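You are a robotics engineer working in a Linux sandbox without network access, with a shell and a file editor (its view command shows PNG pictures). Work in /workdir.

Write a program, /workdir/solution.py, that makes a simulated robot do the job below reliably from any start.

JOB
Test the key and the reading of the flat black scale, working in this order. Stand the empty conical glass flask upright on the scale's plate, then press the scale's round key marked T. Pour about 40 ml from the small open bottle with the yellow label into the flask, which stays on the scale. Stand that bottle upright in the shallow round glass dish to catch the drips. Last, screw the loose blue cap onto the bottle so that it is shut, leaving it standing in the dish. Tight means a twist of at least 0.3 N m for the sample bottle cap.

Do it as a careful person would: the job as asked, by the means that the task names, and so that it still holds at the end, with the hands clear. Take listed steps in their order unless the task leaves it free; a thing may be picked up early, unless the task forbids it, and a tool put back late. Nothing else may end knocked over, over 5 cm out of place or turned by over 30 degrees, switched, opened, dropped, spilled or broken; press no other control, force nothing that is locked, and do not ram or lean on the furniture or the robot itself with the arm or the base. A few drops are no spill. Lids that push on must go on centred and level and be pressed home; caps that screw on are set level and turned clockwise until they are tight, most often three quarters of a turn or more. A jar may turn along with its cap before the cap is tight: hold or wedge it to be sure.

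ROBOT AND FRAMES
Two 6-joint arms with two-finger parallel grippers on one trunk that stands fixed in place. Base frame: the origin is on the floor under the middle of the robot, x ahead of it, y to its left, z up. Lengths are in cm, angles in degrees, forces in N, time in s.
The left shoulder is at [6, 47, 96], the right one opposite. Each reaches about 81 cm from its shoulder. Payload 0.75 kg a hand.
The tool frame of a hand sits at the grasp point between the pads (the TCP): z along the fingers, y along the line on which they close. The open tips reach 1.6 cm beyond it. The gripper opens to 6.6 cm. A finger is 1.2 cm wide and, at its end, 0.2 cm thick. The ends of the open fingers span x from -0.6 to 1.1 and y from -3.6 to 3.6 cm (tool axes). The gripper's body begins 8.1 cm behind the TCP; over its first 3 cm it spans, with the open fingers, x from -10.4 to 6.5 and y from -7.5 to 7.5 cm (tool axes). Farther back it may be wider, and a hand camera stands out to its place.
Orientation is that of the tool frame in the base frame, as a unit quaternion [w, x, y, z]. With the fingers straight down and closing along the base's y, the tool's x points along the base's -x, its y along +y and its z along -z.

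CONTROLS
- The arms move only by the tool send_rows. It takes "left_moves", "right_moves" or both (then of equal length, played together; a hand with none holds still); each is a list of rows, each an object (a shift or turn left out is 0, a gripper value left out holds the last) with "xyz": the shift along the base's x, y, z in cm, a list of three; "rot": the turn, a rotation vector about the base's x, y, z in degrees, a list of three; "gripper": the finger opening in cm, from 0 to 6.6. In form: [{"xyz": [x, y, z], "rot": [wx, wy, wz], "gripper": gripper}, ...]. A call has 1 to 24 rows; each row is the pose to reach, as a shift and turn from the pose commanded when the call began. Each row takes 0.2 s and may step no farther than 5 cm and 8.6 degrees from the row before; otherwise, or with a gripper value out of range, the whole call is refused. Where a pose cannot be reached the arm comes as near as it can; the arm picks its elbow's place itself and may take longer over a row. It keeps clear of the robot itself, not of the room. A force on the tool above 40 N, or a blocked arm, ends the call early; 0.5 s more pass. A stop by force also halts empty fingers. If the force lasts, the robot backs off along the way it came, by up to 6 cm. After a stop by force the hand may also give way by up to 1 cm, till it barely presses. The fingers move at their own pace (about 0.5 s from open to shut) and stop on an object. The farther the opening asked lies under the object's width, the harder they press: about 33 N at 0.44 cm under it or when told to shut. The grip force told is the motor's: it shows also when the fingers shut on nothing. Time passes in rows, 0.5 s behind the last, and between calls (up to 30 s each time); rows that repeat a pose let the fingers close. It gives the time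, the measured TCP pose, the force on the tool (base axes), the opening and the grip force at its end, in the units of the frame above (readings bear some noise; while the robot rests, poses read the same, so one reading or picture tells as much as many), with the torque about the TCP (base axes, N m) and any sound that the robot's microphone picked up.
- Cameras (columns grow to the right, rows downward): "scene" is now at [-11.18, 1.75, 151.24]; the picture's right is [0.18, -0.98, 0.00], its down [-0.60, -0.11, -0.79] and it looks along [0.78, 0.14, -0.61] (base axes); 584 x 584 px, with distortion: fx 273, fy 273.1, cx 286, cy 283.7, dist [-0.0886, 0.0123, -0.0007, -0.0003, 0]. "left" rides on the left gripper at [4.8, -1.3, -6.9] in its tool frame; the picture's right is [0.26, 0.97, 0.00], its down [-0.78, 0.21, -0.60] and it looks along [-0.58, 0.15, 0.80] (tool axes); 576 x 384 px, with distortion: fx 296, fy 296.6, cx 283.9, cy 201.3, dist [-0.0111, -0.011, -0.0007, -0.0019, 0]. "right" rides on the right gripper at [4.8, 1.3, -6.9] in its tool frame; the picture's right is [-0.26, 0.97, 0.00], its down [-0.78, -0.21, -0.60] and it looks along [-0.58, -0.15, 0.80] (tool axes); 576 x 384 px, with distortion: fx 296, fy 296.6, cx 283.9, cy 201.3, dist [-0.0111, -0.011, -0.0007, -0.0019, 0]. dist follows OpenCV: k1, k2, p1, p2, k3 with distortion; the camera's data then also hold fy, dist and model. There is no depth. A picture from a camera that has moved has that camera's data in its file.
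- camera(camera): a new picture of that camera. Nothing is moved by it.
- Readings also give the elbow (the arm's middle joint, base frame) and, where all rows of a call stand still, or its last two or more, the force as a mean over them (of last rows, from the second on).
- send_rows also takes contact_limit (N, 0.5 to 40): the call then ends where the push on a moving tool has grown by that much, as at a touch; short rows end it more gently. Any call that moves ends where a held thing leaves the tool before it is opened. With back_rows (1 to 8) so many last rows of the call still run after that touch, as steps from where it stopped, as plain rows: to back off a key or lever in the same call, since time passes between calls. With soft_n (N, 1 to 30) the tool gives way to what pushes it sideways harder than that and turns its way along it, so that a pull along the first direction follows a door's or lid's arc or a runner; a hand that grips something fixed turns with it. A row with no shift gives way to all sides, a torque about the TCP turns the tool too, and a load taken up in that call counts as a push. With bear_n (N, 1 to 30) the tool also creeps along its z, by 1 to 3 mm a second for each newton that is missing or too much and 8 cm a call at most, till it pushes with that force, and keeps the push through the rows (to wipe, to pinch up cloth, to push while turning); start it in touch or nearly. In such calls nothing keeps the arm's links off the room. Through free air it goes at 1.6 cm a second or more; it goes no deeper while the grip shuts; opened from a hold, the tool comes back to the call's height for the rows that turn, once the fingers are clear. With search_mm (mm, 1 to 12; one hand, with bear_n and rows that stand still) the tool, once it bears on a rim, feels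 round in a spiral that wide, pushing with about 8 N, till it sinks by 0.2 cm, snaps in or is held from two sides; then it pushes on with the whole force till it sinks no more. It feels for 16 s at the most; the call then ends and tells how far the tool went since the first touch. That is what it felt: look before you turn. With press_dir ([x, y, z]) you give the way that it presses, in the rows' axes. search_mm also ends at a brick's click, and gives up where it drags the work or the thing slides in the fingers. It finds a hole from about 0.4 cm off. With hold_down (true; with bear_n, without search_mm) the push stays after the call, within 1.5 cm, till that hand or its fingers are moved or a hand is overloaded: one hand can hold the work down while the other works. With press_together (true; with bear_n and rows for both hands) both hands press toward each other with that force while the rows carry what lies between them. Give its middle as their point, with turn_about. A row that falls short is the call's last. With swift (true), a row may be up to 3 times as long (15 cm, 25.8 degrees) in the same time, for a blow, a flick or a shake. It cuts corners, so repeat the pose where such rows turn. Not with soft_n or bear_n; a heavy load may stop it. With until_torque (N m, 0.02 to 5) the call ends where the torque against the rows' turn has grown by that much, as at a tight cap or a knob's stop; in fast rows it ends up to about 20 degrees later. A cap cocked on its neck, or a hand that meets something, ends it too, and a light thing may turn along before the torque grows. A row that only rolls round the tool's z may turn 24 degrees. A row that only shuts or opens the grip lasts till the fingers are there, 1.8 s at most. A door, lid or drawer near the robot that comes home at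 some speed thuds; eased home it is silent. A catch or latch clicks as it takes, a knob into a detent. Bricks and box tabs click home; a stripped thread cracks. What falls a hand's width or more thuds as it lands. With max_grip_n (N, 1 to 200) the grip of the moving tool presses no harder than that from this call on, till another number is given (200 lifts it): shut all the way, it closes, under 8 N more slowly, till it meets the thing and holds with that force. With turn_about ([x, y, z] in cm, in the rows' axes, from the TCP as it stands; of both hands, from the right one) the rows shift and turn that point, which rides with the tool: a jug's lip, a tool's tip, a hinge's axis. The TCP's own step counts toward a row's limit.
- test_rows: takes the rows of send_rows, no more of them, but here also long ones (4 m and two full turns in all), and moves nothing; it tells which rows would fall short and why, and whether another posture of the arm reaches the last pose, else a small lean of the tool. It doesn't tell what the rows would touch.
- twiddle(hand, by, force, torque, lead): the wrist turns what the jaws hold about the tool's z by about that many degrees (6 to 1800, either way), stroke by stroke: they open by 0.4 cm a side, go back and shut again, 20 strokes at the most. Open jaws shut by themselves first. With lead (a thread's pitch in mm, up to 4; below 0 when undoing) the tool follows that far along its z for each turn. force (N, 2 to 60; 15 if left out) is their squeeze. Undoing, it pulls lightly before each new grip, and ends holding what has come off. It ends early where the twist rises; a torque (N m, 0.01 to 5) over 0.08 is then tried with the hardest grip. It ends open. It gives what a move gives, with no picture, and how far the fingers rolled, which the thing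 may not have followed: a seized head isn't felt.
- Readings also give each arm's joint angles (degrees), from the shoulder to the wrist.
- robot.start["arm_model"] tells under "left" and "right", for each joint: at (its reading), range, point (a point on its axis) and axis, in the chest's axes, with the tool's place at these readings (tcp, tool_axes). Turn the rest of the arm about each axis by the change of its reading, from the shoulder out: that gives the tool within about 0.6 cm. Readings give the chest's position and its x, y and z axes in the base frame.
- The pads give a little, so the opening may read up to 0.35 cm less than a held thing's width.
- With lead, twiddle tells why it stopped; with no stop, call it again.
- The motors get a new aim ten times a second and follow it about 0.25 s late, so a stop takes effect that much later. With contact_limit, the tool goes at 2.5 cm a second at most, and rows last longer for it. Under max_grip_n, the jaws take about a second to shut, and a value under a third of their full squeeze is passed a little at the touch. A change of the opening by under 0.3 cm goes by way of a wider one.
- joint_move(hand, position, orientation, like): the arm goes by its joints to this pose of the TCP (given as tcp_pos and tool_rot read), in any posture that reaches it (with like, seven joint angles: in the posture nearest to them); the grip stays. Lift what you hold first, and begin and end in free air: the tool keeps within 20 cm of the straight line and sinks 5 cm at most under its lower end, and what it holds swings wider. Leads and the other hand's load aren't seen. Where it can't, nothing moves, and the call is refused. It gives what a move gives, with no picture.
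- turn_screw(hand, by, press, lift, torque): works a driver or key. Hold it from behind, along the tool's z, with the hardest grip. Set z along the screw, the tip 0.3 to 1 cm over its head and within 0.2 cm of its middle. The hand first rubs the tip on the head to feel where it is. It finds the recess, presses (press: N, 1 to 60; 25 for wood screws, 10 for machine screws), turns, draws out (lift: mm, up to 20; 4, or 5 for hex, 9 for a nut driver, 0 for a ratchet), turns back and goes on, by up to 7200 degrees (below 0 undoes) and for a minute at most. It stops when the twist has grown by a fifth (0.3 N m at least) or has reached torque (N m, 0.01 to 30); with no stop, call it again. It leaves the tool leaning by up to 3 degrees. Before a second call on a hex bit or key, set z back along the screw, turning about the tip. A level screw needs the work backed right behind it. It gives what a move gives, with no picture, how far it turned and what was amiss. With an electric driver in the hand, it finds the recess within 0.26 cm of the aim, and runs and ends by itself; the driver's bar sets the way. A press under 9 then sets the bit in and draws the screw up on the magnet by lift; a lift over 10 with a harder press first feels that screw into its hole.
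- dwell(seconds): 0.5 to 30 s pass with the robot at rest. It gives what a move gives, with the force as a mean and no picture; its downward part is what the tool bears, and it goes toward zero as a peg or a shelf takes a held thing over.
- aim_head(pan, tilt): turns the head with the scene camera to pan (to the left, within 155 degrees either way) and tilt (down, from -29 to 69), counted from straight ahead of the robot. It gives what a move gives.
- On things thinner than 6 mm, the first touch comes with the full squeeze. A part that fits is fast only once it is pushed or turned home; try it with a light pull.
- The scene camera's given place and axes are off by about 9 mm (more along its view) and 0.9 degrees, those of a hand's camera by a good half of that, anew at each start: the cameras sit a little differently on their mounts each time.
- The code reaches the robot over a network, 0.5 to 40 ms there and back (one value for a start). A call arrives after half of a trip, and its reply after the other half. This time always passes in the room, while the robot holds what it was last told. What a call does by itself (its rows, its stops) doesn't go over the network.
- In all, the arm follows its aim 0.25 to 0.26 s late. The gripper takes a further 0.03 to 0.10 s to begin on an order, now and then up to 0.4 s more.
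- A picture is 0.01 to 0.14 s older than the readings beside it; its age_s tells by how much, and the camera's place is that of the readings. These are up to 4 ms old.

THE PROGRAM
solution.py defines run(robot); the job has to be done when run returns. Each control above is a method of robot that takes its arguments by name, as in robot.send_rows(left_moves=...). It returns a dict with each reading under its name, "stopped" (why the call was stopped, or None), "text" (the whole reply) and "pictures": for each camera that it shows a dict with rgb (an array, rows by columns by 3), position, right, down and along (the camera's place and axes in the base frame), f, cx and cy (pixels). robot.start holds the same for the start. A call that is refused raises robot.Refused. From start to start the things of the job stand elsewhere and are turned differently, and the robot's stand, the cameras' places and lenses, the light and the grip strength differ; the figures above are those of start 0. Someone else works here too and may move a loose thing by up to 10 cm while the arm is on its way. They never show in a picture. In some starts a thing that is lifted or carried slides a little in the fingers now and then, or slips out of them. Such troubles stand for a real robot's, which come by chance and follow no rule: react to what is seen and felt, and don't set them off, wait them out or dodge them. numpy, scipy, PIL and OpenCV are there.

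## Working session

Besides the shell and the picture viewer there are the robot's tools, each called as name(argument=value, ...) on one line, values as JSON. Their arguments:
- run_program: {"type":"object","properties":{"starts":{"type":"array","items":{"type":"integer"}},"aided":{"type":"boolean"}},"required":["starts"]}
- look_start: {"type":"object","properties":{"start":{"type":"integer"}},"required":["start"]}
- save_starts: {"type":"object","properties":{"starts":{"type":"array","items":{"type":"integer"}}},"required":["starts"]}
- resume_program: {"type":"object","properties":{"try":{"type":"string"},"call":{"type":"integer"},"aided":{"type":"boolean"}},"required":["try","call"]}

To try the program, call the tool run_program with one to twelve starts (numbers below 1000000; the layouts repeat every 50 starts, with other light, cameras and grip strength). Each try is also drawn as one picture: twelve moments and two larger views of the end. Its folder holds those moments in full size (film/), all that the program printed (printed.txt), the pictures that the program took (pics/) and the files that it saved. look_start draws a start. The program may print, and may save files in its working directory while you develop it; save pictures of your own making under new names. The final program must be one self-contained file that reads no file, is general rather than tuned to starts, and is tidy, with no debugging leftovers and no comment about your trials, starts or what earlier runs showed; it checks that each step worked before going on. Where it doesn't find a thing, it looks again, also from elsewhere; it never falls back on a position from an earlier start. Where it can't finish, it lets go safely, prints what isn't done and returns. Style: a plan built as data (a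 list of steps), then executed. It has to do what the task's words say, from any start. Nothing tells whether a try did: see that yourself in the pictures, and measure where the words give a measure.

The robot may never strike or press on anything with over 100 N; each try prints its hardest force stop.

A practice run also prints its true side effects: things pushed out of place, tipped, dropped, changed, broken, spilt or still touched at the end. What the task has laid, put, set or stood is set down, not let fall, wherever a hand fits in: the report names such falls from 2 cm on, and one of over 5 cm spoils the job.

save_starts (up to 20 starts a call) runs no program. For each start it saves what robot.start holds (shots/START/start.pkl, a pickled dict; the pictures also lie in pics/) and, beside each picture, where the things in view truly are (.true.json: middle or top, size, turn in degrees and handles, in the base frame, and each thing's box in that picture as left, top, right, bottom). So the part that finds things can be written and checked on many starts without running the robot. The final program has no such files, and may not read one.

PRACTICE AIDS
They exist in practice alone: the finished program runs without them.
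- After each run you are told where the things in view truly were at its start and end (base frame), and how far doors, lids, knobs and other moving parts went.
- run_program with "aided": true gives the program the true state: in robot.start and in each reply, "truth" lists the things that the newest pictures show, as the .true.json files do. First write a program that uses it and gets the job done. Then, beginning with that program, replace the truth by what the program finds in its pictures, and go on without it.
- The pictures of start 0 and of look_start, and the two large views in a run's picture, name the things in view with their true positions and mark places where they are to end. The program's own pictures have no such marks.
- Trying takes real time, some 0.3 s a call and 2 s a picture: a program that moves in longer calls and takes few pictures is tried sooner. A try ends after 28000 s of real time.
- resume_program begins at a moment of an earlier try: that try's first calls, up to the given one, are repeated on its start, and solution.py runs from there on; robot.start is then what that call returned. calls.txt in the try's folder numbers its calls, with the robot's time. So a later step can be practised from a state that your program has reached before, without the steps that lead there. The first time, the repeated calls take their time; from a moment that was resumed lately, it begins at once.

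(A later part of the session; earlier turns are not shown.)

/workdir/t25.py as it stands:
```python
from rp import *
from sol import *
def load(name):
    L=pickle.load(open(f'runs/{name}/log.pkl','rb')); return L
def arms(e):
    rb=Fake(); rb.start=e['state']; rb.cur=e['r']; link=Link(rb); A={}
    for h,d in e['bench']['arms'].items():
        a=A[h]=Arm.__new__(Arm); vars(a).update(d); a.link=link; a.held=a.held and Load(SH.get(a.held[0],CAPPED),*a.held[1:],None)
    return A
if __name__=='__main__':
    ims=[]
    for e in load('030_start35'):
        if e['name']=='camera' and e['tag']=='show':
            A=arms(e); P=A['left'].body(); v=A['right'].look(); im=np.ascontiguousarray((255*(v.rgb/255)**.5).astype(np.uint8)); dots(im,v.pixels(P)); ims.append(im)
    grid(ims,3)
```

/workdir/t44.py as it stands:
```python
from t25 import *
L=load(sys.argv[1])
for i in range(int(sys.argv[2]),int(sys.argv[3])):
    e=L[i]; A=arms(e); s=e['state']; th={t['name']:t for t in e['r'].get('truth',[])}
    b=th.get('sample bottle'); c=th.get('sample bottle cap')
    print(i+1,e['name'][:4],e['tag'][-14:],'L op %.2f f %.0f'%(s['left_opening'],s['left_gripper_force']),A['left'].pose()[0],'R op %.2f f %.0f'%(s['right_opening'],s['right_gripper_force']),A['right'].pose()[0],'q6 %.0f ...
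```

run_program(starts=[63,64,67,72,73,77,78,81,82,83,84,88], aided=true)

```text
start 63: the program ran to its end; ended at 610 s after 382 calls; force stops 0; side effects: sample bottle tipped; bar dish was pushed out of place; picture: runs/040_start63/film.png
truly, at the start (base frame, cm): conical flask middle [43.2, 28.8, 97.2], turned 28.0 degrees; bench scale pan top [50.8, 0.0, 91.8], turned -90.0 degrees; bench scale tare button middle [40.4, -5.5, 91.9], slid to -0.0 (shut 0.0, open 0.2); sample bottle middle [50.2, -16.9, 94.7], turned 156.0 degrees; glass dish middle [44.5, -26.2, 90.7], turned -176.0 degrees; hood light switch middle [50.9, 45.0, 130.0], turned to 14.0 degrees (shut -14.0, open 14.0); fan switch middle [50.9, 45.0, 137.0], turned to 14.0 degrees (shut -14.0, open 14.0); memory module middle [68.8, -45.9, 93.3], turned -116.0 degrees; memory module middle [67.9, -42.8, 91.9], turned -116.0 degrees
truly, at the end (base frame, cm): conical flask middle [50.8, -0.4, 99.0], turned 14.0 degrees; bench scale pan top [50.8, 0.0, 91.8], turned -90.0 degrees; bench scale tare button middle [40.4, -5.5, 91.9], slid to -0.0 (shut 0.0, open 0.2); sample bottle middle [41.8, -18.5, 93.5], turned -172.0 degrees; glass dish middle [42.0, -20.2, 90.7], turned -166.0 degrees; sample bottle cap middle [41.4, -14.6, 93.7], turned -173.0 degrees; hood light switch middle [50.9, 45.0, 130.0], turned to 14.0 degrees (shut -14.0, open 14.0); fan switch middle [50.9, 45.0, 137.0], turned to 14.0 degrees (shut -14.0, open 14.0); waste bottle cap middle [71.5, 21.5, 106.4], turned -90.0 degrees; memory module middle [67.9, -42.8, 91.9], turned -116.0 degrees; bench scale middle [49.0, 0.0, 90.9], turned -90.0 degrees; waste bottle middle [71.5, 21.5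, 98.6], turned -90.0 degrees; memory module middle [68.5, -44.0, 91.9], turned -116.0 degrees; memory module middle [68.8, -45.9, 93.3], turned -116.0 degrees; wash bottle middle [72.6, 32.5, 100.5], turned -30.0 degrees; memory module middle [66.2, -14.5, 90.5], turned -85.0 degrees
truly, parts that move: bench scale tare button slides from 0 (shut) to 2 (open) mm: -0 at the start, -0 to 2 on the way, -0 at the end; hood light switch turns from -14 (shut) to 14 (open) degrees: 14 at the start, 14 to 14 on the way, 14 at the end; fan switch turns from -14 (shut) to 14 (open) degrees: 14 at the start, 14 to 14 on the way, 14 at the end; stirrer switch turns from -14 (shut) to 14 (open) degrees: -14 at the start, -14 to -14 on the way, -14 at the end; stirrer speed dial turns from 0 (shut) to 270 (open) degrees: 0 at the start, 0 to 0 on the way, 0 at the end
The scale shows 41 g.
The cap is tight after 447 degrees; the wrist reads 0.55 N m.
Could not push the dish back to its place: the shut bottle is not to be seen.
Could not push the dish back to its place: the shut bottle is not to be seen.
Could not push the dish back to its place: the shut bottle is not to be seen.
Could not push the dish back to its place: the shut bottle is not to be seen.
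Could not push the dish back to its place: the shut bottle is not to be seen.
Could not push the dish back to its place: the shut bottle is not to be seen.
Not done: push the dish back to its place; look the work over; move the hands clear.

start 64: the program ran to its end; ended at 552 s after 327 calls; force stops 0; side effects: none; picture: runs/040_start64/film.png
truly, at the start (base frame, cm): conical flask middle [41.6, 28.9, 97.2], turned 108.0 degrees; bench scale pan top [50.8, 0.0, 91.8], turned -90.0 degrees; sample bottle middle [48.0, -21.5, 94.7], turned -103.0 degrees; glass dish middle [36.5, -17.9, 90.7], turned -49.0 degrees; hood light switch middle [50.9, 45.0, 130.0], turned to 14.0 degrees (shut -14.0, open 14.0); fan switch middle [50.9, 45.0, 137.0], turned to 14.0 degrees (shut -14.0, open 14.0); memory module middle [68.8, -45.9, 93.3], turned -116.0 degrees; memory module middle [67.9, -42.8, 91.9], turned -116.0 degrees
truly, at the end (base frame, cm): conical flask middle [50.8, -0.1, 99.0], turned 89.0 degrees; bench scale pan top [50.8, 0.0, 91.8], turned -90.0 degrees; bench scale tare button middle [40.4, -5.5, 91.9], slid to -0.0 (shut 0.0, open 0.2); sample bottle middle [36.8, -17.7, 95.1], turned -130.0 degrees; glass dish middle [37.0, -17.8, 90.7], turned -47.0 degrees; sample bottle cap middle [36.8, -17.7, 98.9], turned -102.0 degrees; hood light switch middle [50.9, 45.0, 130.0], turned to 14.0 degrees (shut -14.0, open 14.0); fan switch middle [50.9, 45.0, 137.0], turned to 14.0 degrees (shut -14.0, open 14.0); waste bottle cap middle [71.5, 21.5, 106.4], turned -90.0 degrees; memory module middle [67.9, -42.8, 91.9], turned -116.0 degrees; bench scale middle [49.0, 0.0, 90.9], turned -90.0 degrees; memory module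 middle [68.5, -44.0, 91.9], turned -116.0 degrees; memory module middle [68.8, -45.9, 93.3], turned -116.0 degrees; waste bottle middle [71.5, 21.5, 98.6], turned -90.0 degrees; memory module middle [66.2, -14.5, 90.5], turned -85.0 degrees; wash bottle middle [72.6, 32.5, 100.5], turned -30.0 degrees
truly, parts that move: hood light switch turns from -14 (shut) to 14 (open) degrees: 14 at the start, 14 to 14 on the way, 14 at the end; fan switch turns from -14 (shut) to 14 (open) degrees: 14 at the start, 14 to 14 on the way, 14 at the end; bench scale tare button slides from 0 (shut) to 2 (open) mm: -0 at the start, -0 to 2 on the way, -0 at the end; stirrer speed dial turns from 0 (shut) to 270 (open) degrees: 0 at the start, 0 to 0 on the way, 0 at the end
The scale shows 38 g.
The cap is tight after 361 degrees; the wrist reads 0.64 N m.
The flask stands on the scale, which shows 38 g.
The job is done.

start 67: the program ran to its end; ended at 531 s after 309 calls; force stops 0; side effects: none; picture: runs/040_start67/film.png
truly, at the start (base frame, cm): conical flask middle [48.2, 39.3, 97.2], turned 160.0 degrees; bench scale pan top [45.8, 10.0, 91.8], turned -90.0 degrees; bench scale tare button middle [35.4, 4.5, 91.9], slid to -0.0 (shut 0.0, open 0.2); sample bottle middle [45.2, -14.5, 94.7], turned 126.0 degrees; glass dish middle [28.8, -18.7, 90.7], turned 173.0 degrees; hood light switch middle [45.9, 55.0, 130.0], turned to 14.0 degrees (shut -14.0, open 14.0); fan switch middle [45.9, 55.0, 137.0], turned to 14.0 degrees (shut -14.0, open 14.0); waste bottle cap middle [66.5, 31.5, 106.4], turned -90.0 degrees; memory module middle [63.8, -35.9, 93.3], turned -116.0 degrees; flow cell middle [66.8, -47.8, 94.3], turned -112.0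 degrees; laptop memory module middle [58.6, -65.7, 90.5], turned 72.0 degrees; thin PTFE tubing middle [68.2, -52.7, 97.2]; memory module middle [60.1, -64.0, 90.2], turned -99.0 degrees; memory module middle [62.9, -32.8, 91.9], turned -116.0 degrees; white vent plug middle [70.8, -40.2, 103.4], turned -90.0 degrees; memory module middle [63.5, -34.0, 91.9], turned -116.0 degrees
truly, at the end (base frame, cm): conical flask middle [44.4, 7.8, 99.0], turned 124.0 degrees; bench scale pan top [45.8, 10.0, 91.8], turned -90.0 degrees; bench scale tare button middle [35.4, 4.5, 91.9], slid to -0.0 (shut 0.0, open 0.2); sample bottle middle [29.2, -17.8, 95.1], turned 104.0 degrees; glass dish middle [29.1, -18.4, 90.7], turned 173.0 degrees; sample bottle cap middle [29.2, -17.8, 98.9], turned -102.0 degrees; hood light switch middle [45.9, 55.0, 130.0], turned to 14.0 degrees (shut -14.0, open 14.0); fan switch middle [45.9, 55.0, 137.0], turned to 14.0 degrees (shut -14.0, open 14.0); waste bottle cap middle [66.5, 31.5, 106.4], turned -90.0 degrees; memory module middle [62.9, -32.8, 91.9], turned -116.0 degrees; bench scale middle [44.0, 10.0, 90.9], turned -90.0 degrees; memory module middle [63.5, -34.0, 91.9], turned -116.0 degrees; waste bottle middle [66.5, 31.5, 98.6], turned -90.0 degrees; memory module middle [63.8, -35.9, 93.3], turned -116.0 degrees; memory module middle [61.2, -4.5, 90.5], turned -85.0 degrees; wash bottle middle [67.6, 42.5, 100.5], turned -30.0 degrees
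truly, parts that move: bench scale tare button slides from 0 (shut) to 2 (open) mm: -0 at the start, -0 to 1.2 on the way, -0 at the end; hood light switch turns from -14 (shut) to 14 (open) degrees: 14 at the start, 14 to 14 on the way, 14 at the end; fan switch turns from -14 (shut) to 14 (open) degrees: 14 at the start, 14 to 14 on the way, 14 at the end; stirrer switch turns from -14 (shut) to 14 (open) degrees: -14 at the start, -14 to -14 on the way, -14 at the end; stirrer speed dial turns from 0 (shut) to 270 (open) degrees: 0 at the start, 0 to 0 on the way, 0 at the end
The scale shows 40 g.
The cap is tight after 357 degrees; the wrist reads 0.59 N m.
The flask stands on the scale, which shows 40 g.
The job is done.

start 72: the program ran to its end; ended at 579 s after 350 calls; force stops 0; side effects: none; picture: runs/040_start72/film.png
truly, at the start (base frame, cm): conical flask middle [59.2, 31.8, 97.2], turned 173.0 degrees; bench scale pan top [55.8, 5.0, 91.8], turned -90.0 degrees; bench scale tare button middle [45.4, -0.5, 91.9], slid to -0.0 (shut 0.0, open 0.2); sample bottle middle [59.8, -20.8, 94.7], turned -136.0 degrees; glass dish middle [43.6, -25.5, 90.7], turned -64.0 degrees; hood light switch middle [55.9, 50.0, 130.0], turned to 14.0 degrees (shut -14.0, open 14.0); fan switch middle [55.9, 50.0, 137.0], turned to 14.0 degrees (shut -14.0, open 14.0)
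truly, at the end (base frame, cm): conical flask middle [53.4, 2.4, 99.0], turned 146.0 degrees; bench scale pan top [55.8, 5.0, 91.8], turned -90.0 degrees; bench scale tare button middle [45.4, -0.5, 91.9], slid to -0.0 (shut 0.0, open 0.2); sample bottle middle [44.0, -25.9, 95.1], turned -179.0 degrees; glass dish middle [43.8, -25.3, 90.7], turned -66.0 degrees; sample bottle cap middle [44.0, -25.9, 98.9], turned -126.0 degrees; hood light switch middle [55.9, 50.0, 130.0], turned to 14.0 degrees (shut -14.0, open 14.0); fan switch middle [55.9, 50.0, 137.0], turned to 14.0 degrees (shut -14.0, open 14.0); waste bottle cap middle [76.5, 26.5, 106.4], turned -90.0 degrees; memory module middle [72.9, -37.8, 91.9], turned -116.0 degrees; bench scale middle [54.0, 5.0, 90.9], turned -90.0 degrees; memory module middle [73.5, -39.0, 91.9], turned -116.0 degrees; memory module middle [73.8, -40.9, 93.3], turned -116.0 degrees; waste bottle middle [76.5, 26.5, 98.6], turned -90.0 degrees; memory module middle [71.2, -9.5, 90.5], turned -85.0 degrees; wash bottle middle [77.6, 37.5, 100.5], turned -30.0 degrees
truly, parts that move: bench scale tare button slides from 0 (shut) to 2 (open) mm: -0 at the start, -0 to 1.1 on the way, -0 at the end; hood light switch turns from -14 (shut) to 14 (open) degrees: 14 at the start, 14 to 14 on the way, 14 at the end; fan switch turns from -14 (shut) to 14 (open) degrees: 14 at the start, 14 to 14 on the way, 14 at the end; stirrer switch turns from -14 (shut) to 14 (open) degrees: -14 at the start, -14 to -14 on the way, -14 at the end; stirrer speed dial turns from 0 (shut) to 270 (open) degrees: 0 at the start, 0 to 0 on the way, 0 at the end
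The scale shows 39 g.
The cap is tight after 375 degrees; the wrist reads 0.56 N m.
The flask stands on the scale, which shows 39 g.
The job is done.

start 73: the program ran to its end; ended at 499 s after 293 calls; force stops 0; side effects: none; picture: runs/040_start73/film.png
truly, at the start (base frame, cm): conical flask middle [43.0, 35.4, 97.2], turned -98.0 degrees; bench scale pan top [45.8, 5.0, 91.8], turned -90.0 degrees; bench scale tare button middle [35.4, -0.5, 91.9], slid to -0.0 (shut 0.0, open 0.2); sample bottle middle [46.2, -24.3, 94.7], turned 154.0 degrees; glass dish middle [26.9, -14.5, 90.7], turned 98.0 degrees; hood light switch middle [45.9, 50.0, 130.0], turned to 14.0 degrees (shut -14.0, open 14.0); fan switch middle [45.9, 50.0, 137.0], turned to 14.0 degrees (shut -14.0, open 14.0); memory module middle [63.8, -40.9, 93.3], turned -116.0 degrees; memory module middle [62.9, -37.8, 91.9], turned -116.0 degrees; memory module middle [63.5, -39.0, 91.9], turned -116.0 degrees; flow cell middle [66.8, -52.8, 94.3], turned -112.0 degrees; memory module middle [64.9, -41.3, 92.0], turned -116.0 degrees; white vent plug middle [70.8, -45.2, 103.4], turned -90.0 degrees; waste bottle cap middle [66.5, 26.5, 106.4], turned -90.0 degrees; white vent plug middle [70.0, -40.0, 101.4], turned -90.0 degrees; slotted board rack middle [64.4, -39.7, 91.5], turned -116.0 degrees
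truly, at the end (base frame, cm): conical flask middle [46.2, 4.7, 99.0], turned -124.0 degrees; bench scale pan top [45.8, 5.0, 91.8], turned -90.0 degrees; bench scale tare button middle [35.4, -0.5, 91.9], slid to -0.0 (shut 0.0, open 0.2); sample bottle middle [27.8, -14.0, 95.1], turned 175.0 degrees; glass dish middle [27.6, -14.0, 90.7], turned 98.0 degrees; sample bottle cap middle [27.8, -14.0, 99.0], turned -90.0 degrees; hood light switch middle [45.9, 50.0, 130.0], turned to 14.0 degrees (shut -14.0, open 14.0); fan switch middle [45.9, 50.0, 137.0], turned to 14.0 degrees (shut -14.0, open 14.0); waste bottle cap middle [66.5, 26.5, 106.4], turned -90.0 degrees; memory module middle [62.9, -37.8, 91.9], turned -116.0 degrees; bench scale middle [44.0, 5.0, 90.9], turned -90.0 degrees; memory module middle [63.5, -39.0, 91.9], turned -116.0 degrees; memory module middle [63.8, -40.9, 93.3], turned -116.0 degrees; waste bottle middle [66.5, 26.5, 98.6], turned -90.0 degrees; wash bottle middle [67.6, 37.5, 100.5], turned -30.0 degrees; memory module middle [61.2, -9.5, 90.5], turned -85.0 degrees
truly, parts that move: bench scale tare button slides from 0 (shut) to 2 (open) mm: -0 at the start, -0 to 1.5 on the way, -0 at the end; hood light switch turns from -14 (shut) to 14 (open) degrees: 14 at the start, 14 to 14 on the way, 14 at the end; fan switch turns from -14 (shut) to 14 (open) degrees: 14 at the start, 14 to 14 on the way, 14 at the end; stirrer switch turns from -14 (shut) to 14 (open) degrees: -14 at the start, -14 to -14 on the way, -14 at the end; stirrer speed dial turns from 0 (shut) to 270 (open) degrees: 0 at the start, 0 to 0 on the way, 0 at the end; right waste cupboard door turns from 0 (shut) to 108 (open) degrees: 0 at the start,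 0 to 0 on the way, 0 at the end
The scale shows 40 g.
The cap is tight after 352 degrees; the wrist reads 0.58 N m.
The flask stands on the scale, which shows 40 g.
The job is done.

start 77: the program ran to its end; ended at 585 s after 349 calls; force stops 0; side effects: none; picture: runs/040_start77/film.png
truly, at the start (base frame, cm): conical flask middle [50.6, 30.8, 97.2], turned 176.0 degrees; bench scale pan top [55.8, 5.0, 91.8], turned -90.0 degrees; bench scale tare button middle [45.4, -0.5, 91.9], slid to -0.0 (shut 0.0, open 0.2); sample bottle middle [46.9, -9.7, 94.7], turned 68.0 degrees; glass dish middle [55.0, -21.3, 90.7], turned 161.0 degrees; hood light switch middle [55.9, 50.0, 130.0], turned to 14.0 degrees (shut -14.0, open 14.0); fan switch middle [55.9, 50.0, 137.0], turned to 14.0 degrees (shut -14.0, open 14.0)
truly, at the end (base frame, cm): conical flask middle [53.3, 2.4, 99.0], turned 153.0 degrees; bench scale pan top [55.8, 5.0, 91.8], turned -90.0 degrees; bench scale tare button middle [45.4, -0.5, 91.9], slid to -0.0 (shut 0.0, open 0.2); sample bottle middle [55.0, -21.6, 95.1], turned 54.0 degrees; glass dish middle [54.6, -21.4, 90.7], turned 165.0 degrees; sample bottle cap middle [55.0, -21.6, 98.9], turned 172.0 degrees; hood light switch middle [55.9, 50.0, 130.0], turned to 14.0 degrees (shut -14.0, open 14.0); fan switch middle [55.9, 50.0, 137.0], turned to 14.0 degrees (shut -14.0, open 14.0); waste bottle cap middle [76.5, 26.5, 106.4], turned -90.0 degrees; memory module middle [72.9, -37.8, 91.9], turned -116.0 degrees; bench scale middle [54.0, 5.0, 90.9], turned -90.0 degrees; waste bottle middle [76.5, 26.5, 98.6], turned -90.0 degrees; memory module middle [73.5, -39.0, 91.9], turned -116.0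 degrees; memory module middle [73.8, -40.9, 93.3], turned -116.0 degrees; wash bottle middle [77.6, 37.5, 100.5], turned -30.0 degrees; memory module middle [71.2, -9.5, 90.5], turned -85.0 degrees
truly, parts that move: bench scale tare button slides from 0 (shut) to 2 (open) mm: -0 at the start, -0 to 2 on the way, -0 at the end; hood light switch turns from -14 (shut) to 14 (open) degrees: 14 at the start, 14 to 14 on the way, 14 at the end; fan switch turns from -14 (shut) to 14 (open) degrees: 14 at the start, 14 to 14 on the way, 14 at the end; stirrer switch turns from -14 (shut) to 14 (open) degrees: -14 at the start, -14 to -14 on the way, -14 at the end; stirrer speed dial turns from 0 (shut) to 270 (open) degrees: 0 at the start, 0 to 0 on the way, 0 at the end
The scale shows 40 g.
The cap is tight after 433 degrees; the wrist reads 0.57 N m.
The flask stands on the scale, which shows 40 g.
The job is done.

start 78: the program ran to its end; ended at 496 s after 295 calls; force stops 0; side effects: none; picture: runs/040_start78/film.png
truly, at the start (base frame, cm): conical flask middle [46.2, 26.8, 97.2], turned 139.0 degrees; bench scale pan top [45.8, 5.0, 91.8], turned -90.0 degrees; bench scale tare button middle [35.4, -0.5, 91.9], slid to -0.0 (shut 0.0, open 0.2); sample bottle middle [49.9, -9.0, 94.7], turned -131.0 degrees; glass dish middle [26.1, -16.8, 90.7], turned -146.0 degrees; hood light switch middle [45.9, 50.0, 130.0], turned to 14.0 degrees (shut -14.0, open 14.0); fan switch middle [45.9, 50.0, 137.0], turned to 14.0 degrees (shut -14.0, open 14.0); memory module middle [63.8, -40.9, 93.3], turned -116.0 degrees; memory module middle [62.9, -37.8, 91.9], turned -116.0 degrees; memory module middle [63.5, -39.0, 91.9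], turned -116.0 degrees; flow cell middle [66.8, -52.8, 94.3], turned -112.0 degrees; memory module middle [64.9, -41.3, 92.0], turned -116.0 degrees; white vent plug middle [70.8, -45.2, 103.4], turned -90.0 degrees; white vent plug middle [70.0, -40.0, 101.4], turned -90.0 degrees; waste bottle cap middle [66.5, 26.5, 106.4], turned -90.0 degrees; slotted board rack middle [64.4, -39.7, 91.5], turned -116.0 degrees
truly, at the end (base frame, cm): conical flask middle [45.8, 4.7, 99.0], turned 119.0 degrees; bench scale pan top [45.8, 5.0, 91.8], turned -90.0 degrees; bench scale tare button middle [35.4, -0.5, 91.9], slid to -0.0 (shut 0.0, open 0.2); sample bottle middle [27.1, -16.4, 95.1], turned -113.0 degrees; glass dish middle [26.6, -16.6, 90.7], turned -146.0 degrees; sample bottle cap middle [27.1, -16.4, 99.0], turned -90.0 degrees; hood light switch middle [45.9, 50.0, 130.0], turned to 14.0 degrees (shut -14.0, open 14.0); fan switch middle [45.9, 50.0, 137.0], turned to 14.0 degrees (shut -14.0, open 14.0); waste bottle cap middle [66.5, 26.5, 106.4], turned -90.0 degrees; memory module middle [62.9, -37.8, 91.9], turned -116.0 degrees; bench scale middle [44.0, 5.0, 90.9], turned -90.0 degrees; memory module middle [63.5, -39.0, 91.9], turned -116.0 degrees; memory module middle [63.8, -40.9, 93.3], turned -116.0 degrees; waste bottle middle [66.5, 26.5, 98.6], turned -90.0 degrees; memory module middle [61.2, -9.5, 90.5], turned -85.0 degrees; wash bottle middle [67.6, 37.5, 100.5], turned -30.0 degrees
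truly, parts that move: bench scale tare button slides from 0 (shut) to 2 (open) mm: -0 at the start, -0 to 1.2 on the way, -0 at the end; hood light switch turns from -14 (shut) to 14 (open) degrees: 14 at the start, 14 to 14 on the way, 14 at the end; fan switch turns from -14 (shut) to 14 (open) degrees: 14 at the start, 14 to 14 on the way, 14 at the end; stirrer switch turns from -14 (shut) to 14 (open) degrees: -14 at the start, -14 to -14 on the way, -14 at the end; stirrer speed dial turns from 0 (shut) to 270 (open) degrees: 0 at the start, 0 to 0 on the way, 0 at the end
The scale shows 38 g.
The cap is tight after 352 degrees; the wrist reads 0.56 N m.
The flask stands on the scale, which shows 38 g.
The job is done.

start 81: the program ran to its end; ended at 591 s after 349 calls; force stops 0; side effects: none; picture: runs/040_start81/film.png
truly, at the start (base frame, cm): conical flask middle [42.8, 24.6, 97.2], turned -38.0 degrees; bench scale pan top [55.8, 5.0, 91.8], turned -90.0 degrees; bench scale tare button middle [45.4, -0.5, 91.9], slid to -0.0 (shut 0.0, open 0.2); sample bottle middle [56.2, -19.5, 94.7], turned -160.0 degrees; glass dish middle [37.2, -24.3, 90.7], turned -91.0 degrees; hood light switch middle [55.9, 50.0, 130.0], turned to 14.0 degrees (shut -14.0, open 14.0); fan switch middle [55.9, 50.0, 137.0], turned to 14.0 degrees (shut -14.0, open 14.0)
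truly, at the end (base frame, cm): conical flask middle [53.3, 2.5, 99.0], turned -50.0 degrees; bench scale pan top [55.8, 5.0, 91.8], turned -90.0 degrees; bench scale tare button middle [45.4, -0.5, 91.9], slid to -0.0 (shut 0.0, open 0.2); sample bottle middle [37.8, -24.3, 95.1], turned -156.0 degrees; glass dish middle [37.8, -24.1, 90.7], turned -93.0 degrees; sample bottle cap middle [37.8, -24.3, 98.9], turned 174.0 degrees; hood light switch middle [55.9, 50.0, 130.0], turned to 14.0 degrees (shut -14.0, open 14.0); fan switch middle [55.9, 50.0, 137.0], turned to 14.0 degrees (shut -14.0, open 14.0); waste bottle cap middle [76.5, 26.5, 106.4], turned -90.0 degrees; memory module middle [72.9, -37.8, 91.9], turned -116.0 degrees; bench scale middle [54.0, 5.0, 90.9], turned -90.0 degrees; memory module middle [73.5, -39.0, 91.9], turned -116.0 degrees; memory module middle [73.8, -40.9, 93.3], turned -116.0 degrees; waste bottle middle [76.5, 26.5, 98.6], turned -90.0 degrees; memory module middle [71.2, -9.5, 90.5], turned -85.0 degrees; wash bottle middle [77.6, 37.5, 100.5], turned -30.0 degrees
truly, parts that move: bench scale tare button slides from 0 (shut) to 2 (open) mm: -0 at the start, -0 to 0.9 on the way, -0 at the end; hood light switch turns from -14 (shut) to 14 (open) degrees: 14 at the start, 14 to 14 on the way, 14 at the end; fan switch turns from -14 (shut) to 14 (open) degrees: 14 at the start, 14 to 14 on the way, 14 at the end; right waste cupboard door turns from 0 (shut) to 108 (open) degrees: 0 at the start, 0 to 0 on the way, 0 at the end
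The scale shows 39 g.
The cap is tight after 435 degrees; the wrist reads 0.63 N m.
The flask stands on the scale, which shows 39 g.
The job is done.

start 82: the program ran to its end; ended at 508 s after 304 calls; force stops 0; side effects: none; picture: runs/040_start82/film.png
truly, at the start (base frame, cm): conical flask middle [55.4, 21.5, 97.2], turned -173.0 degrees; bench scale pan top [55.8, 5.0, 91.8], turned -90.0 degrees; sample bottle middle [56.1, -24.2, 94.7], turned 95.0 degrees; glass dish middle [39.1, -14.4, 90.7], turned -122.0 degrees; hood light switch middle [55.9, 50.0, 130.0], turned to 14.0 degrees (shut -14.0, open 14.0); fan switch middle [55.9, 50.0, 137.0], turned to 14.0 degrees (shut -14.0, open 14.0)
truly, at the end (base frame, cm): conical flask middle [53.5, 2.4, 99.0], turned 171.0 degrees; bench scale pan top [55.8, 5.0, 91.8], turned -90.0 degrees; bench scale tare button middle [45.4, -0.5, 91.9], slid to -0.0 (shut 0.0, open 0.2); sample bottle middle [39.2, -13.9, 95.1], turned 108.0 degrees; glass dish middle [39.2, -14.3, 90.7], turned -122.0 degrees; sample bottle cap middle [39.2, -13.9, 98.9], turned -98.0 degrees; hood light switch middle [55.9, 50.0, 130.0], turned to 14.0 degrees (shut -14.0, open 14.0); fan switch middle [55.9, 50.0, 137.0], turned to 14.0 degrees (shut -14.0, open 14.0); waste bottle cap middle [76.5, 26.5, 106.4], turned -90.0 degrees; memory module middle [72.9, -37.8, 91.9], turned -116.0 degrees; bench scale middle [54.0, 5.0, 90.9], turned -90.0 degrees; memory module middle [73.5, -39.0, 91.9], turned -116.0 degrees; memory module middle [73.8, -40.9, 93.3], turned -116.0 degrees; waste bottle middle [76.5, 26.5, 98.6], turned -90.0 degrees; memory module middle [71.2, -9.5, 90.5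], turned -85.0 degrees; wash bottle middle [77.6, 37.5, 100.5], turned -30.0 degrees
truly, parts that move: hood light switch turns from -14 (shut) to 14 (open) degrees: 14 at the start, 14 to 14 on the way, 14 at the end; fan switch turns from -14 (shut) to 14 (open) degrees: 14 at the start, 14 to 14 on the way, 14 at the end; bench scale tare button slides from 0 (shut) to 2 (open) mm: -0 at the start, -0 to 2 on the way, -0 at the end; stirrer speed dial turns from 0 (shut) to 270 (open) degrees: 0 at the start, 0 to 0 on the way, 0 at the end; stirrer switch turns from -14 (shut) to 14 (open) degrees: -14 at the start, -14 to -14 on the way, -14 at the end; right waste cupboard door turns from 0 (shut) to 108 (open) degrees: 0 at the start, 0 to 0 on the way, 0 at the end
The scale shows 39 g.
The cap is tight after 358 degrees; the wrist reads 0.63 N m.
The flask stands on the scale, which shows 39 g.
The job is done.

start 83: the program ran to its end; ended at 521 s after 316 calls; force stops 0; side effects: none; picture: runs/040_start83/film.png
truly, at the start (base frame, cm): conical flask middle [48.5, 29.2, 97.2], turned 63.0 degrees; bench scale pan top [45.8, 10.0, 91.8], turned -90.0 degrees; bench scale tare button middle [35.4, 4.5, 91.9], slid to -0.0 (shut 0.0, open 0.2); sample bottle middle [34.7, -3.8, 94.7], turned -74.0 degrees; glass dish middle [37.9, -13.7, 90.7], turned 21.0 degrees; hood light switch middle [45.9, 55.0, 130.0], turned to 14.0 degrees (shut -14.0, open 14.0); fan switch middle [45.9, 55.0, 137.0], turned to 14.0 degrees (shut -14.0, open 14.0); waste bottle cap middle [66.5, 31.5, 106.4], turned -90.0 degrees; memory module middle [63.8, -35.9, 93.3], turned -116.0 degrees; flow cell middle [66.8, -47.8, 94.3],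 turned -112.0 degrees; laptop memory module middle [58.6, -65.7, 90.5], turned 72.0 degrees; thin PTFE tubing middle [68.2, -52.7, 97.2]; memory module middle [60.1, -64.0, 90.2], turned -99.0 degrees; memory module middle [62.9, -32.8, 91.9], turned -116.0 degrees; white vent plug middle [70.8, -40.2, 103.4], turned -90.0 degrees; memory module middle [63.5, -34.0, 91.9], turned -116.0 degrees
truly, at the end (base frame, cm): conical flask middle [45.3, 9.3, 99.0], turned 40.0 degrees; bench scale pan top [45.8, 10.0, 91.8], turned -90.0 degrees; bench scale tare button middle [35.4, 4.5, 91.9], slid to -0.0 (shut 0.0, open 0.2); sample bottle middle [38.3, -13.3, 95.1], turned -78.0 degrees; glass dish middle [38.0, -13.7, 90.7], turned 21.0 degrees; sample bottle cap middle [38.3, -13.3, 98.9], turned -109.0 degrees; hood light switch middle [45.9, 55.0, 130.0], turned to 14.0 degrees (shut -14.0, open 14.0); fan switch middle [45.9, 55.0, 137.0], turned to 14.0 degrees (shut -14.0, open 14.0); waste bottle cap middle [66.5, 31.5, 106.4], turned -90.0 degrees; memory module middle [62.9, -32.8, 91.9], turned -116.0 degrees; bench scale middle [44.0, 10.0, 90.9], turned -90.0 degrees; waste bottle middle [66.5, 31.5, 98.6], turned -90.0 degrees; memory module middle [63.5, -34.0, 91.9], turned -116.0 degrees; memory module middle [63.8, -35.9, 93.3], turned -116.0 degrees; wash bottle middle [67.6, 42.5, 100.5], turned -30.0 degrees; memory module middle [61.2, -4.5, 90.5], turned -85.0 degrees
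truly, parts that move: bench scale tare button slides from 0 (shut) to 2 (open) mm: -0 at the start, -0 to 1 on the way, -0 at the end; hood light switch turns from -14 (shut) to 14 (open) degrees: 14 at the start, 14 to 14 on the way, 14 at the end; fan switch turns from -14 (shut) to 14 (open) degrees: 14 at the start, 14 to 14 on the way, 14 at the end; stirrer speed dial turns from 0 (shut) to 270 (open) degrees: 0 at the start, 0 to 0 on the way, 0 at the end; stirrer switch turns from -14 (shut) to 14 (open) degrees: -14 at the start, -14 to -14 on the way, -14 at the end; right waste cupboard door turns from 0 (shut) to 108 (open) degrees: 0 at the start, 0 to 0 on the way, 0 at the end
The scale shows 40 g.
Could not stand the bottle in the dish: the dish is not to be seen.
The cap is tight after 360 degrees; the wrist reads 0.60 N m.
The flask stands on the scale, which shows 40 g.
The job is done.

start 84: the program ran to its end; ended at 666 s after 410 calls; force stops 0; side effects: none; picture: runs/040_start84/film.png
truly, at the start (base frame, cm): conical flask middle [39.9, 26.8, 97.2], turned 15.0 degrees; bench scale pan top [50.8, 0.0, 91.8], turned -90.0 degrees; bench scale tare button middle [40.4, -5.5, 91.9], slid to -0.0 (shut 0.0, open 0.2); sample bottle middle [42.7, -16.0, 94.7], turned -153.0 degrees; glass dish middle [43.2, -31.6, 90.7], turned -134.0 degrees; hood light switch middle [50.9, 45.0, 130.0], turned to 14.0 degrees (shut -14.0, open 14.0); fan switch middle [50.9, 45.0, 137.0], turned to 14.0 degrees (shut -14.0, open 14.0); memory module middle [68.8, -45.9, 93.3], turned -116.0 degrees; memory module middle [67.9, -42.8, 91.9], turned -116.0 degrees
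truly, at the end (base frame, cm): conical flask middle [50.8, -0.1, 99.0], turned -1.0 degrees; bench scale pan top [50.8, 0.0, 91.8], turned -90.0 degrees; bench scale tare button middle [40.4, -5.5, 91.9], slid to -0.0 (shut 0.0, open 0.2); sample bottle middle [43.4, -32.2, 95.1], turned -172.0 degrees; glass dish middle [43.4, -31.6, 90.7], turned -132.0 degrees; sample bottle cap middle [43.4, -32.2, 98.9], turned -118.0 degrees; hood light switch middle [50.9, 45.0, 130.0], turned to 14.0 degrees (shut -14.0, open 14.0); fan switch middle [50.9, 45.0, 137.0], turned to 14.0 degrees (shut -14.0, open 14.0); waste bottle cap middle [71.5, 21.5, 106.4], turned -90.0 degrees; memory module middle [67.9, -42.8, 91.9], turned -116.0 degrees; bench scale middle [49.0, 0.0, 90.9], turned -90.0 degrees; waste bottle middle [71.5, 21.5, 98.6], turned -90.0 degrees; memory module middle [68.5, -44.0, 91.9], turned -116.0 degrees; memory module middle [68.8, -45.9, 93.3], turned -116.0 degrees; wash bottle middle [72.6, 32.5, 100.5], turned -30.0 degrees; memory module middle [66.2, -14.5, 90.5], turned -85.0 degrees
truly, parts that move: bench scale tare button slides from 0 (shut) to 2 (open) mm: -0 at the start, -0 to 2 on the way, -0 at the end; hood light switch turns from -14 (shut) to 14 (open) degrees: 14 at the start, 14 to 14 on the way, 14 at the end; fan switch turns from -14 (shut) to 14 (open) degrees: 14 at the start, 14 to 14 on the way, 14 at the end
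Could not pour about 40 ml into the flask: the bottle has slid in the fingers.
Could not pour about 40 ml into the flask: the bottle has slid in the fingers.
The scale shows 40 g.
The cap is tight after 354 degrees; the wrist reads 0.57 N m.
The flask stands on the scale, which shows 40 g.
The job is done.

start 88: the program ran to its end; ended at 565 s after 336 calls; force stops 0; side effects: none; picture: runs/040_start88/film.png
truly, at the start (base frame, cm): conical flask middle [40.9, 27.6, 97.2], turned -157.0 degrees; bench scale pan top [50.8, 0.0, 91.8], turned -90.0 degrees; bench scale tare button middle [40.4, -5.5, 91.9], slid to -0.0 (shut 0.0, open 0.2); sample bottle middle [46.0, -19.8, 94.7], turned -14.0 degrees; glass dish middle [30.9, -26.9, 90.7], turned 104.0 degrees; hood light switch middle [50.9, 45.0, 130.0], turned to 14.0 degrees (shut -14.0, open 14.0); fan switch middle [50.9, 45.0, 137.0], turned to 14.0 degrees (shut -14.0, open 14.0); memory module middle [68.8, -45.9, 93.3], turned -116.0 degrees; memory module middle [67.9, -42.8, 91.9], turned -116.0 degrees
truly, at the end (base frame, cm): conical flask middle [51.0, 0.0, 99.0], turned -174.0 degrees; bench scale pan top [50.8, 0.0, 91.8], turned -90.0 degrees; bench scale tare button middle [40.4, -5.5, 91.9], slid to -0.0 (shut 0.0, open 0.2); sample bottle middle [31.2, -26.8, 95.1], turned -50.0 degrees; glass dish middle [31.4, -26.8, 90.7], turned 106.0 degrees; sample bottle cap middle [31.2, -26.8, 99.0], turned -102.0 degrees; hood light switch middle [50.9, 45.0, 130.0], turned to 14.0 degrees (shut -14.0, open 14.0); fan switch middle [50.9, 45.0, 137.0], turned to 14.0 degrees (shut -14.0, open 14.0); waste bottle cap middle [71.5, 21.5, 106.4], turned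 -90.0 degrees; memory module middle [67.9, -42.8, 91.9], turned -116.0 degrees; bench scale middle [49.0, 0.0, 90.9], turned -90.0 degrees; memory module middle [68.5, -44.0, 91.9], turned -116.0 degrees; memory module middle [68.8, -45.9, 93.3], turned -116.0 degrees; waste bottle middle [71.5, 21.5, 98.6], turned -90.0 degrees; memory module middle [66.2, -14.5, 90.5], turned -85.0 degrees; wash bottle middle [72.6, 32.5, 100.5], turned -30.0 degrees
truly, parts that move: bench scale tare button slides from 0 (shut) to 2 (open) mm: -0 at the start, -0 to 2 on the way, -0 at the end; hood light switch turns from -14 (shut) to 14 (open) degrees: 14 at the start, 14 to 14 on the way, 14 at the end; fan switch turns from -14 (shut) to 14 (open) degrees: 14 at the start, 14 to 14 on the way, 14 at the end; stirrer speed dial turns from 0 (shut) to 270 (open) degrees: 0 at the start, 0 to 0 on the way, 0 at the end
The scale shows 39 g.
The cap is tight after 353 degrees; the wrist reads 0.62 N m.
The flask stands on the scale, which shows 39 g.
The job is done.
```

```bash
cd /workdir; grep -n -A14 "STEP tighten" runs/040_start63/notes.txt | cut -c1-150; N=$(grep "STEP put_back" runs/040_start63/notes.txt | head -1 | cut -d' ' -f1); python3 t44.py 040_start63 $((N-18)) $((N+2)) | sed 's/, None//g'
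```

```text
105:228 368s STEP tighten
106-232 375s   loc tighten/take/find/locate_near capped bottle [ -6.8  -18.25   0.4 ] 0.57 err [ 0.1  -0.15  0.  ]
107-232 375s room left [12.  34.   4.8] 1.57
108-234 378s   loc tighten/take/confirm/locate_near capped bottle [ -6.64 -18.37   0.4 ] 0.51 err [ 0.26 -0.27  0.  ]
109-234 378s   loc tighten/take/locate_near capped bottle [ -6.76 -18.29   0.4 ] 0.59 err [ 0.14 -0.19  0.  ]
110-243 396s   exact tighten/take 6 [-0.07 -0.01 -0.25]
111-249 402s   loc tighten/take/find/locate_near capped bottle [ -6.8  -18.13   0.4 ] 0.55 err [0.2  0.07 0.  ]
112-249 402s room right [ 90.   -34.34   9.45] 1.33
113-251 405s   loc tighten/take/confirm/locate_near capped bottle [ -7.   -18.21   0.4 ] 0.53 err [0.   0.09 0.  ]
114-251 405s   loc tighten/take/locate_near capped bottle [ -7.   -18.21   0.4 ] 0.57 err [0.   0.09 0.  ]
115-254 409s   exact tighten/take 2 [ 0.12  0.05 -0.  ]
116-263 427s   exact tighten 2 [-0.08 -0.08 -0.02]
117-272 445s   exact tighten 2 [ 0.01  0.02 -0.16]
118-282 465s   exact tighten 3 [-0.07  0.02 -0.2 ]
119-291 483s   exact tighten 2 [-0.05 -0.04  0.16]
303 send /turn_cap/play L op 5.44 f 31 [ -7.28 -18.1    5.32] R op 4.99 f 30 [ -6.86 -18.36  10.4 ] q6 70 tw 0.31 ([42.0, -18.3, 95.1], 1) ([42.1, -18.3, 99.0])
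304 send /turn_cap/play L op 5.44 f 31 [ -7.23 -18.05   5.29] R op 4.99 f 31 [ -6.81 -18.32  10.35] q6 78 tw 0.50 ([42.0, -18.3, 95.1], 1) ([42.1, -18.3, 99.0])
305 send /turn_cap/play L op 5.44 f 31 [ -7.22 -18.05   5.29] R op 4.99 f 31 [ -6.82 -18.31  10.35] q6 80 tw 0.55 ([42.1, -18.3, 95.1], 1) ([42.1, -18.3, 99.0])
306 send n/release/play L op 5.44 f 31 [ -7.23 -18.06   5.3 ] R op 4.99 f 31 [ -6.82 -18.31  10.37] q6 80 tw 0.34 ([42.1, -18.3, 95.1], 1) ([42.1, -18.3, 99.0])
307 send n/release/grip L op 5.44 f 30 [ -7.25 -18.07   5.29] R op 6.59 f 0 [ -6.87 -18.36  10.39] q6 80 tw 0.04 ([42.0, -18.3, 95.1], 1) ([42.1, -18.3, 99.0])
308 send n/release/play L op 5.44 f 31 [ -7.25 -18.07   5.29] R op 6.59 f 0 [ -7.15 -18.81  14.32] q6 82 tw 0.03 ([42.0, -18.3, 95.1], 1) ([42.1, -18.3, 99.0])
309 send n/park/go/play L op 5.44 f 31 [ -7.26 -18.07   5.29] R op 6.59 f 0 [ -9.8  -25.6   19.33] q6 41 tw -0.04 ([42.0, -18.3, 95.1], 1) ([42.1, -18.3, 99.0])
310 send n/park/go/play L op 5.44 f 31 [ -7.26 -18.07   5.29] R op 6.59 f 0 [-13.89 -32.14  22.06] q6 -2 tw -0.06 ([42.0, -18.3, 95.1], 1) ([42.1, -18.3, 99.0])
311 send n/release/play L op 5.44 f 31 [ -7.13 -18.21   5.88] R op 6.59 f 0 [-13.9  -32.15  22.05] q6 -2 tw -0.04 ([42.1, -18.4, 95.7], 1) ([42.2, -18.4, 99.6])
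312 send n/release/grip L op 6.61 f 0 [ -7.1  -18.23   5.97] R op 6.59 f 0 [-13.92 -32.16  22.03] q6 -2 tw -0.07 ([42.1, -18.5, 95.1], 0) ([42.1, -18.5, 98.9])
313 send n/release/play L op 6.61 f 0 [ -8.25 -18.54  12.8 ] R op 6.59 f 0 [-13.94 -32.18  22.02] q6 -2 tw -0.03 ([42.1, -18.5, 95.1], 0) ([42.1, -18.5, 98.9])
314 send n/release/play L op 6.61 f 0 [ -7.87 -17.04  11.02] R op 6.59 f 0 [-13.97 -32.18  22.01] q6 -2 tw -0.07 ([42.4, -17.8, 95.3], 9) ([42.6, -17.2, 99.2])
315 send n/release/play L op 6.61 f 0 [-10.46 -15.76   9.38] R op 6.59 f 0 [-13.98 -32.2   22.01] q6 -2 tw -0.03 ([41.6, -18.7, 95.4], 43) ([41.5, -16.0, 98.2])
316 send n/release/play L op 6.61 f 0 [-13.46 -13.68   7.3 ] R op 6.59 f 0 [-13.99 -32.2   22.02] q6 -2 tw -0.08 ([41.8, -18.5, 93.5], 86) ([41.4, -14.6, 93.7])
317 send n/park/go/play L op 6.61 f 0 [-13.63 -13.25  21.72] R op 6.59 f 0 [-14.   -32.21  22.04] q6 -2 tw -0.04 ([41.8, -18.5, 93.5], 86) ([41.4, -14.6, 93.7])
318 send n/park/go/play L op 6.61 f 0 [-2.94 14.93 23.02] R op 6.59 f 0 [-14.02 -32.22  22.06] q6 -2 tw -0.02 ([41.8, -18.5, 93.5], 86) ([41.4, -14.6, 93.7])
319 send n/park/go/play L op 6.61 f 0 [-13.92  32.42  21.75] R op 6.59 f 0 [-14.02 -32.25  22.07] q6 -2 tw -0.02 ([41.8, -18.5, 93.5], 86) ([41.4, -14.6, 93.7])
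320 send n/park/go/play L op 6.61 f 0 [-13.99  31.98  21.71] R op 6.59 f 0 [-14.03 -32.25  22.08] q6 -2 tw -0.06 ([41.8, -18.5, 93.5], 86) ([41.4, -14.6, 93.7])
321 send ook_at/go/play L op 6.61 f 0 [-13.97  31.96  21.76] R op 6.59 f 0 [-12.48 -20.87  16.23] q6 -1 tw -0.01 ([41.8, -18.5, 93.5], 86) ([41.4, -14.6, 93.7])
322 came h/find/look_at L op 6.61 f 0 [-13.97  31.96  21.76] R op 6.59 f 0 [-12.48 -20.87  16.23] q6 -1 tw -0.01 ([41.8, -18.5, 93.5], 86) ([41.4, -14.6, 93.7])
```

```bash
cd /workdir && grep "held\|fit\|TROUBLE\|down" runs/040_start84/notes.txt | sed -n 2,32p | cut -c1-130; echo; sed -n '/STEP stand_bottle/,/STEP lay_cap/p' runs/040_start83/notes.txt | grep -v held | cut -c1-140
```

```text
79 145s down 0.03
120 208s   exact pour/pick/check_grip/set_down 3 [ 0.01 -0.01  0.07]
133 222s down -1.98
137 228s TROUBLE the bottle has slid in the fingers
159 263s   exact pour/pick/check_grip/set_down 3 [ 0.02 -0.01  0.06]
165 270s down 1.45
169 276s TROUBLE the bottle has slid in the fingers
189 303s   held bottle err [-0.05  0.12 -0.01] tilt 0.80 1 op 5.4 rel [ 0.6 15.7  8. ]
189 303s   fit bottle 0.77 [-0. -0.  0.]
191 308s   held bottle err [-0.03  0.02 -0.05] tilt 0.83 1 op 5.4 rel [ 0.5 15.8 18.5]
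191 308s   fit bottle 0.76 [-0. -0.  0.]
198 320s   held bottle err [-0.13  0.18 -0.09] tilt 53.87 54 op 5.4 rel [15.  25.2 18.3]
198 320s   fit bottle 0.56 [-0. -0.  0.]
201 324s   held bottle err [-0.04  0.11 -0.03] tilt 63.84 64 op 5.4 rel [12.  28.3 17.2]
201 324s   fit bottle 0.52 [-0. -0.  0.]
210 332s   held bottle err [-0.07  0.14 -0.04] tilt 64.09 64 op 5.4 rel [12.  28.2 17.3]
210 332s   fit bottle 0.56 [-0. -0.  0.]
219 342s   held bottle err [-0.09  0.17 -0.  ] tilt 53.40 53 op 5.4 rel [14.8 25.2 18. ]
219 342s   fit bottle 0.58 [-0. -0.  0.]
221 347s   held bottle err [-0.02  0.09 -0.12] tilt 30.02 30 op 5.4 rel [-7.2  6.7 10.5]
225 358s   held bottle err [-0.27  0.14  0.12] tilt 0.14 0 op 5.4 rel [ 0.2 -0.1  7.1]
225 358s   fit bottle 0.69 [-0.25 -0.2   0.  ]
228 363s   exact stand_bottle/set_down 3 [0.03 0.06 0.16]
237 373s down -0.18
258 406s   held cap err [-0.06 -0.01  0.04] tilt 1.00 1 op 5.05 rel [-10.7  26.8   0.1]
258 406s   fit cap 1.06 [-0.05 -0.    0.  ]
260 409s   held cap err [-0.03 -0.02 -0.27] tilt 15.68 16 op 5.05 rel [-9.3  8.4 13.2]
262 413s   held cap err [-0.07  0.06 -0.3 ] tilt 0.20 0 op 5.05 rel [0.1 0.  8.1]
262 413s   fit cap 1.07 [-0.1 -0.   0. ]
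263 413s   held cap err [-0.07  0.06 -0.35] tilt 0.20 0 op 5.05 rel [0.1 0.  8.1]
272 431s down -0.27

146 238s STEP stand_bottle
147 238s   fit bottle 0.59 [-0.15 -0.    0.  ]
149 242s   loc stand_bottle/find/locate_near dish [ -5.8 -23.8   0. ] 0.30 err [ 0.3  -0.1   0.05]
151 245s   loc stand_bottle/find/guesses/spot dish [-9.58 -7.84  1.8 ] 0.15 err [-3.48 15.86  1.85]
153 247s   loc stand_bottle/find/guesses/spot dish [ -6.1 -23.7   0. ] 0.27 err [-0.    0.    0.05]
155 250s   loc stand_bottle/find/locate_near dish [ -5.74 -23.78   0.  ] 0.31 err [ 0.36 -0.08  0.05]
157 253s   loc stand_bottle/find/guesses/spot dish [ -5.96 -23.62   0.  ] 0.41 err [0.14 0.08 0.05]
159 256s   loc stand_bottle/find/locate_near dish [ -5.8  -23.74   0.  ] 0.31 err [ 0.3  -0.04  0.05]
161 259s   loc stand_bottle/find/guesses/spot dish [  3.72 -32.04   0.  ] 0.18 err [ 9.82 -8.34  0.05]
163 263s   loc stand_bottle/find/locate_near dish [ 11.18 -33.28   0.  ] 0.21 err [17.28 -9.58  0.05]
165 265s   loc stand_bottle/find/locate_near dish [  5.  -33.9   0. ] 0.22 err [ 11.1  -10.2    0.05]
167 267s   loc stand_bottle/find/locate_near dish [ 11.2  -35.24   0.  ] 0.22 err [ 17.3  -11.54   0.05]
167 267s TROUBLE the dish is not to be seen
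167 267s STEP stand_bottle
168 267s   fit bottle 0.49 [-0.7 -0.   0. ]
170 270s   loc stand_bottle/find/locate_near dish [ -5.84 -23.7    0.  ] 0.34 err [0.26 0.   0.05]
170 270s room right [-24] 2.14
174 280s   fit bottle 0.50 [-0.65 -0.    0.  ]
177 285s   exact stand_bottle/set_down 3 [ 0.12 -0.02  0.05]
185 294s down 0.20
189 300s detour 0.58
193 308s   loc stand_bottle/check_in_dish/find/locate_near bottle [ -5.64 -23.43   0.4 ] 0.53 err [ 0.26  0.07 -0.02]
193 308s   loc stand_bottle/check_in_dish/locate_near dish [ -6.18 -23.73   0.  ] 0.39 err [-0.08 -0.03  0.05]
193 308s STEP lay_cap
```

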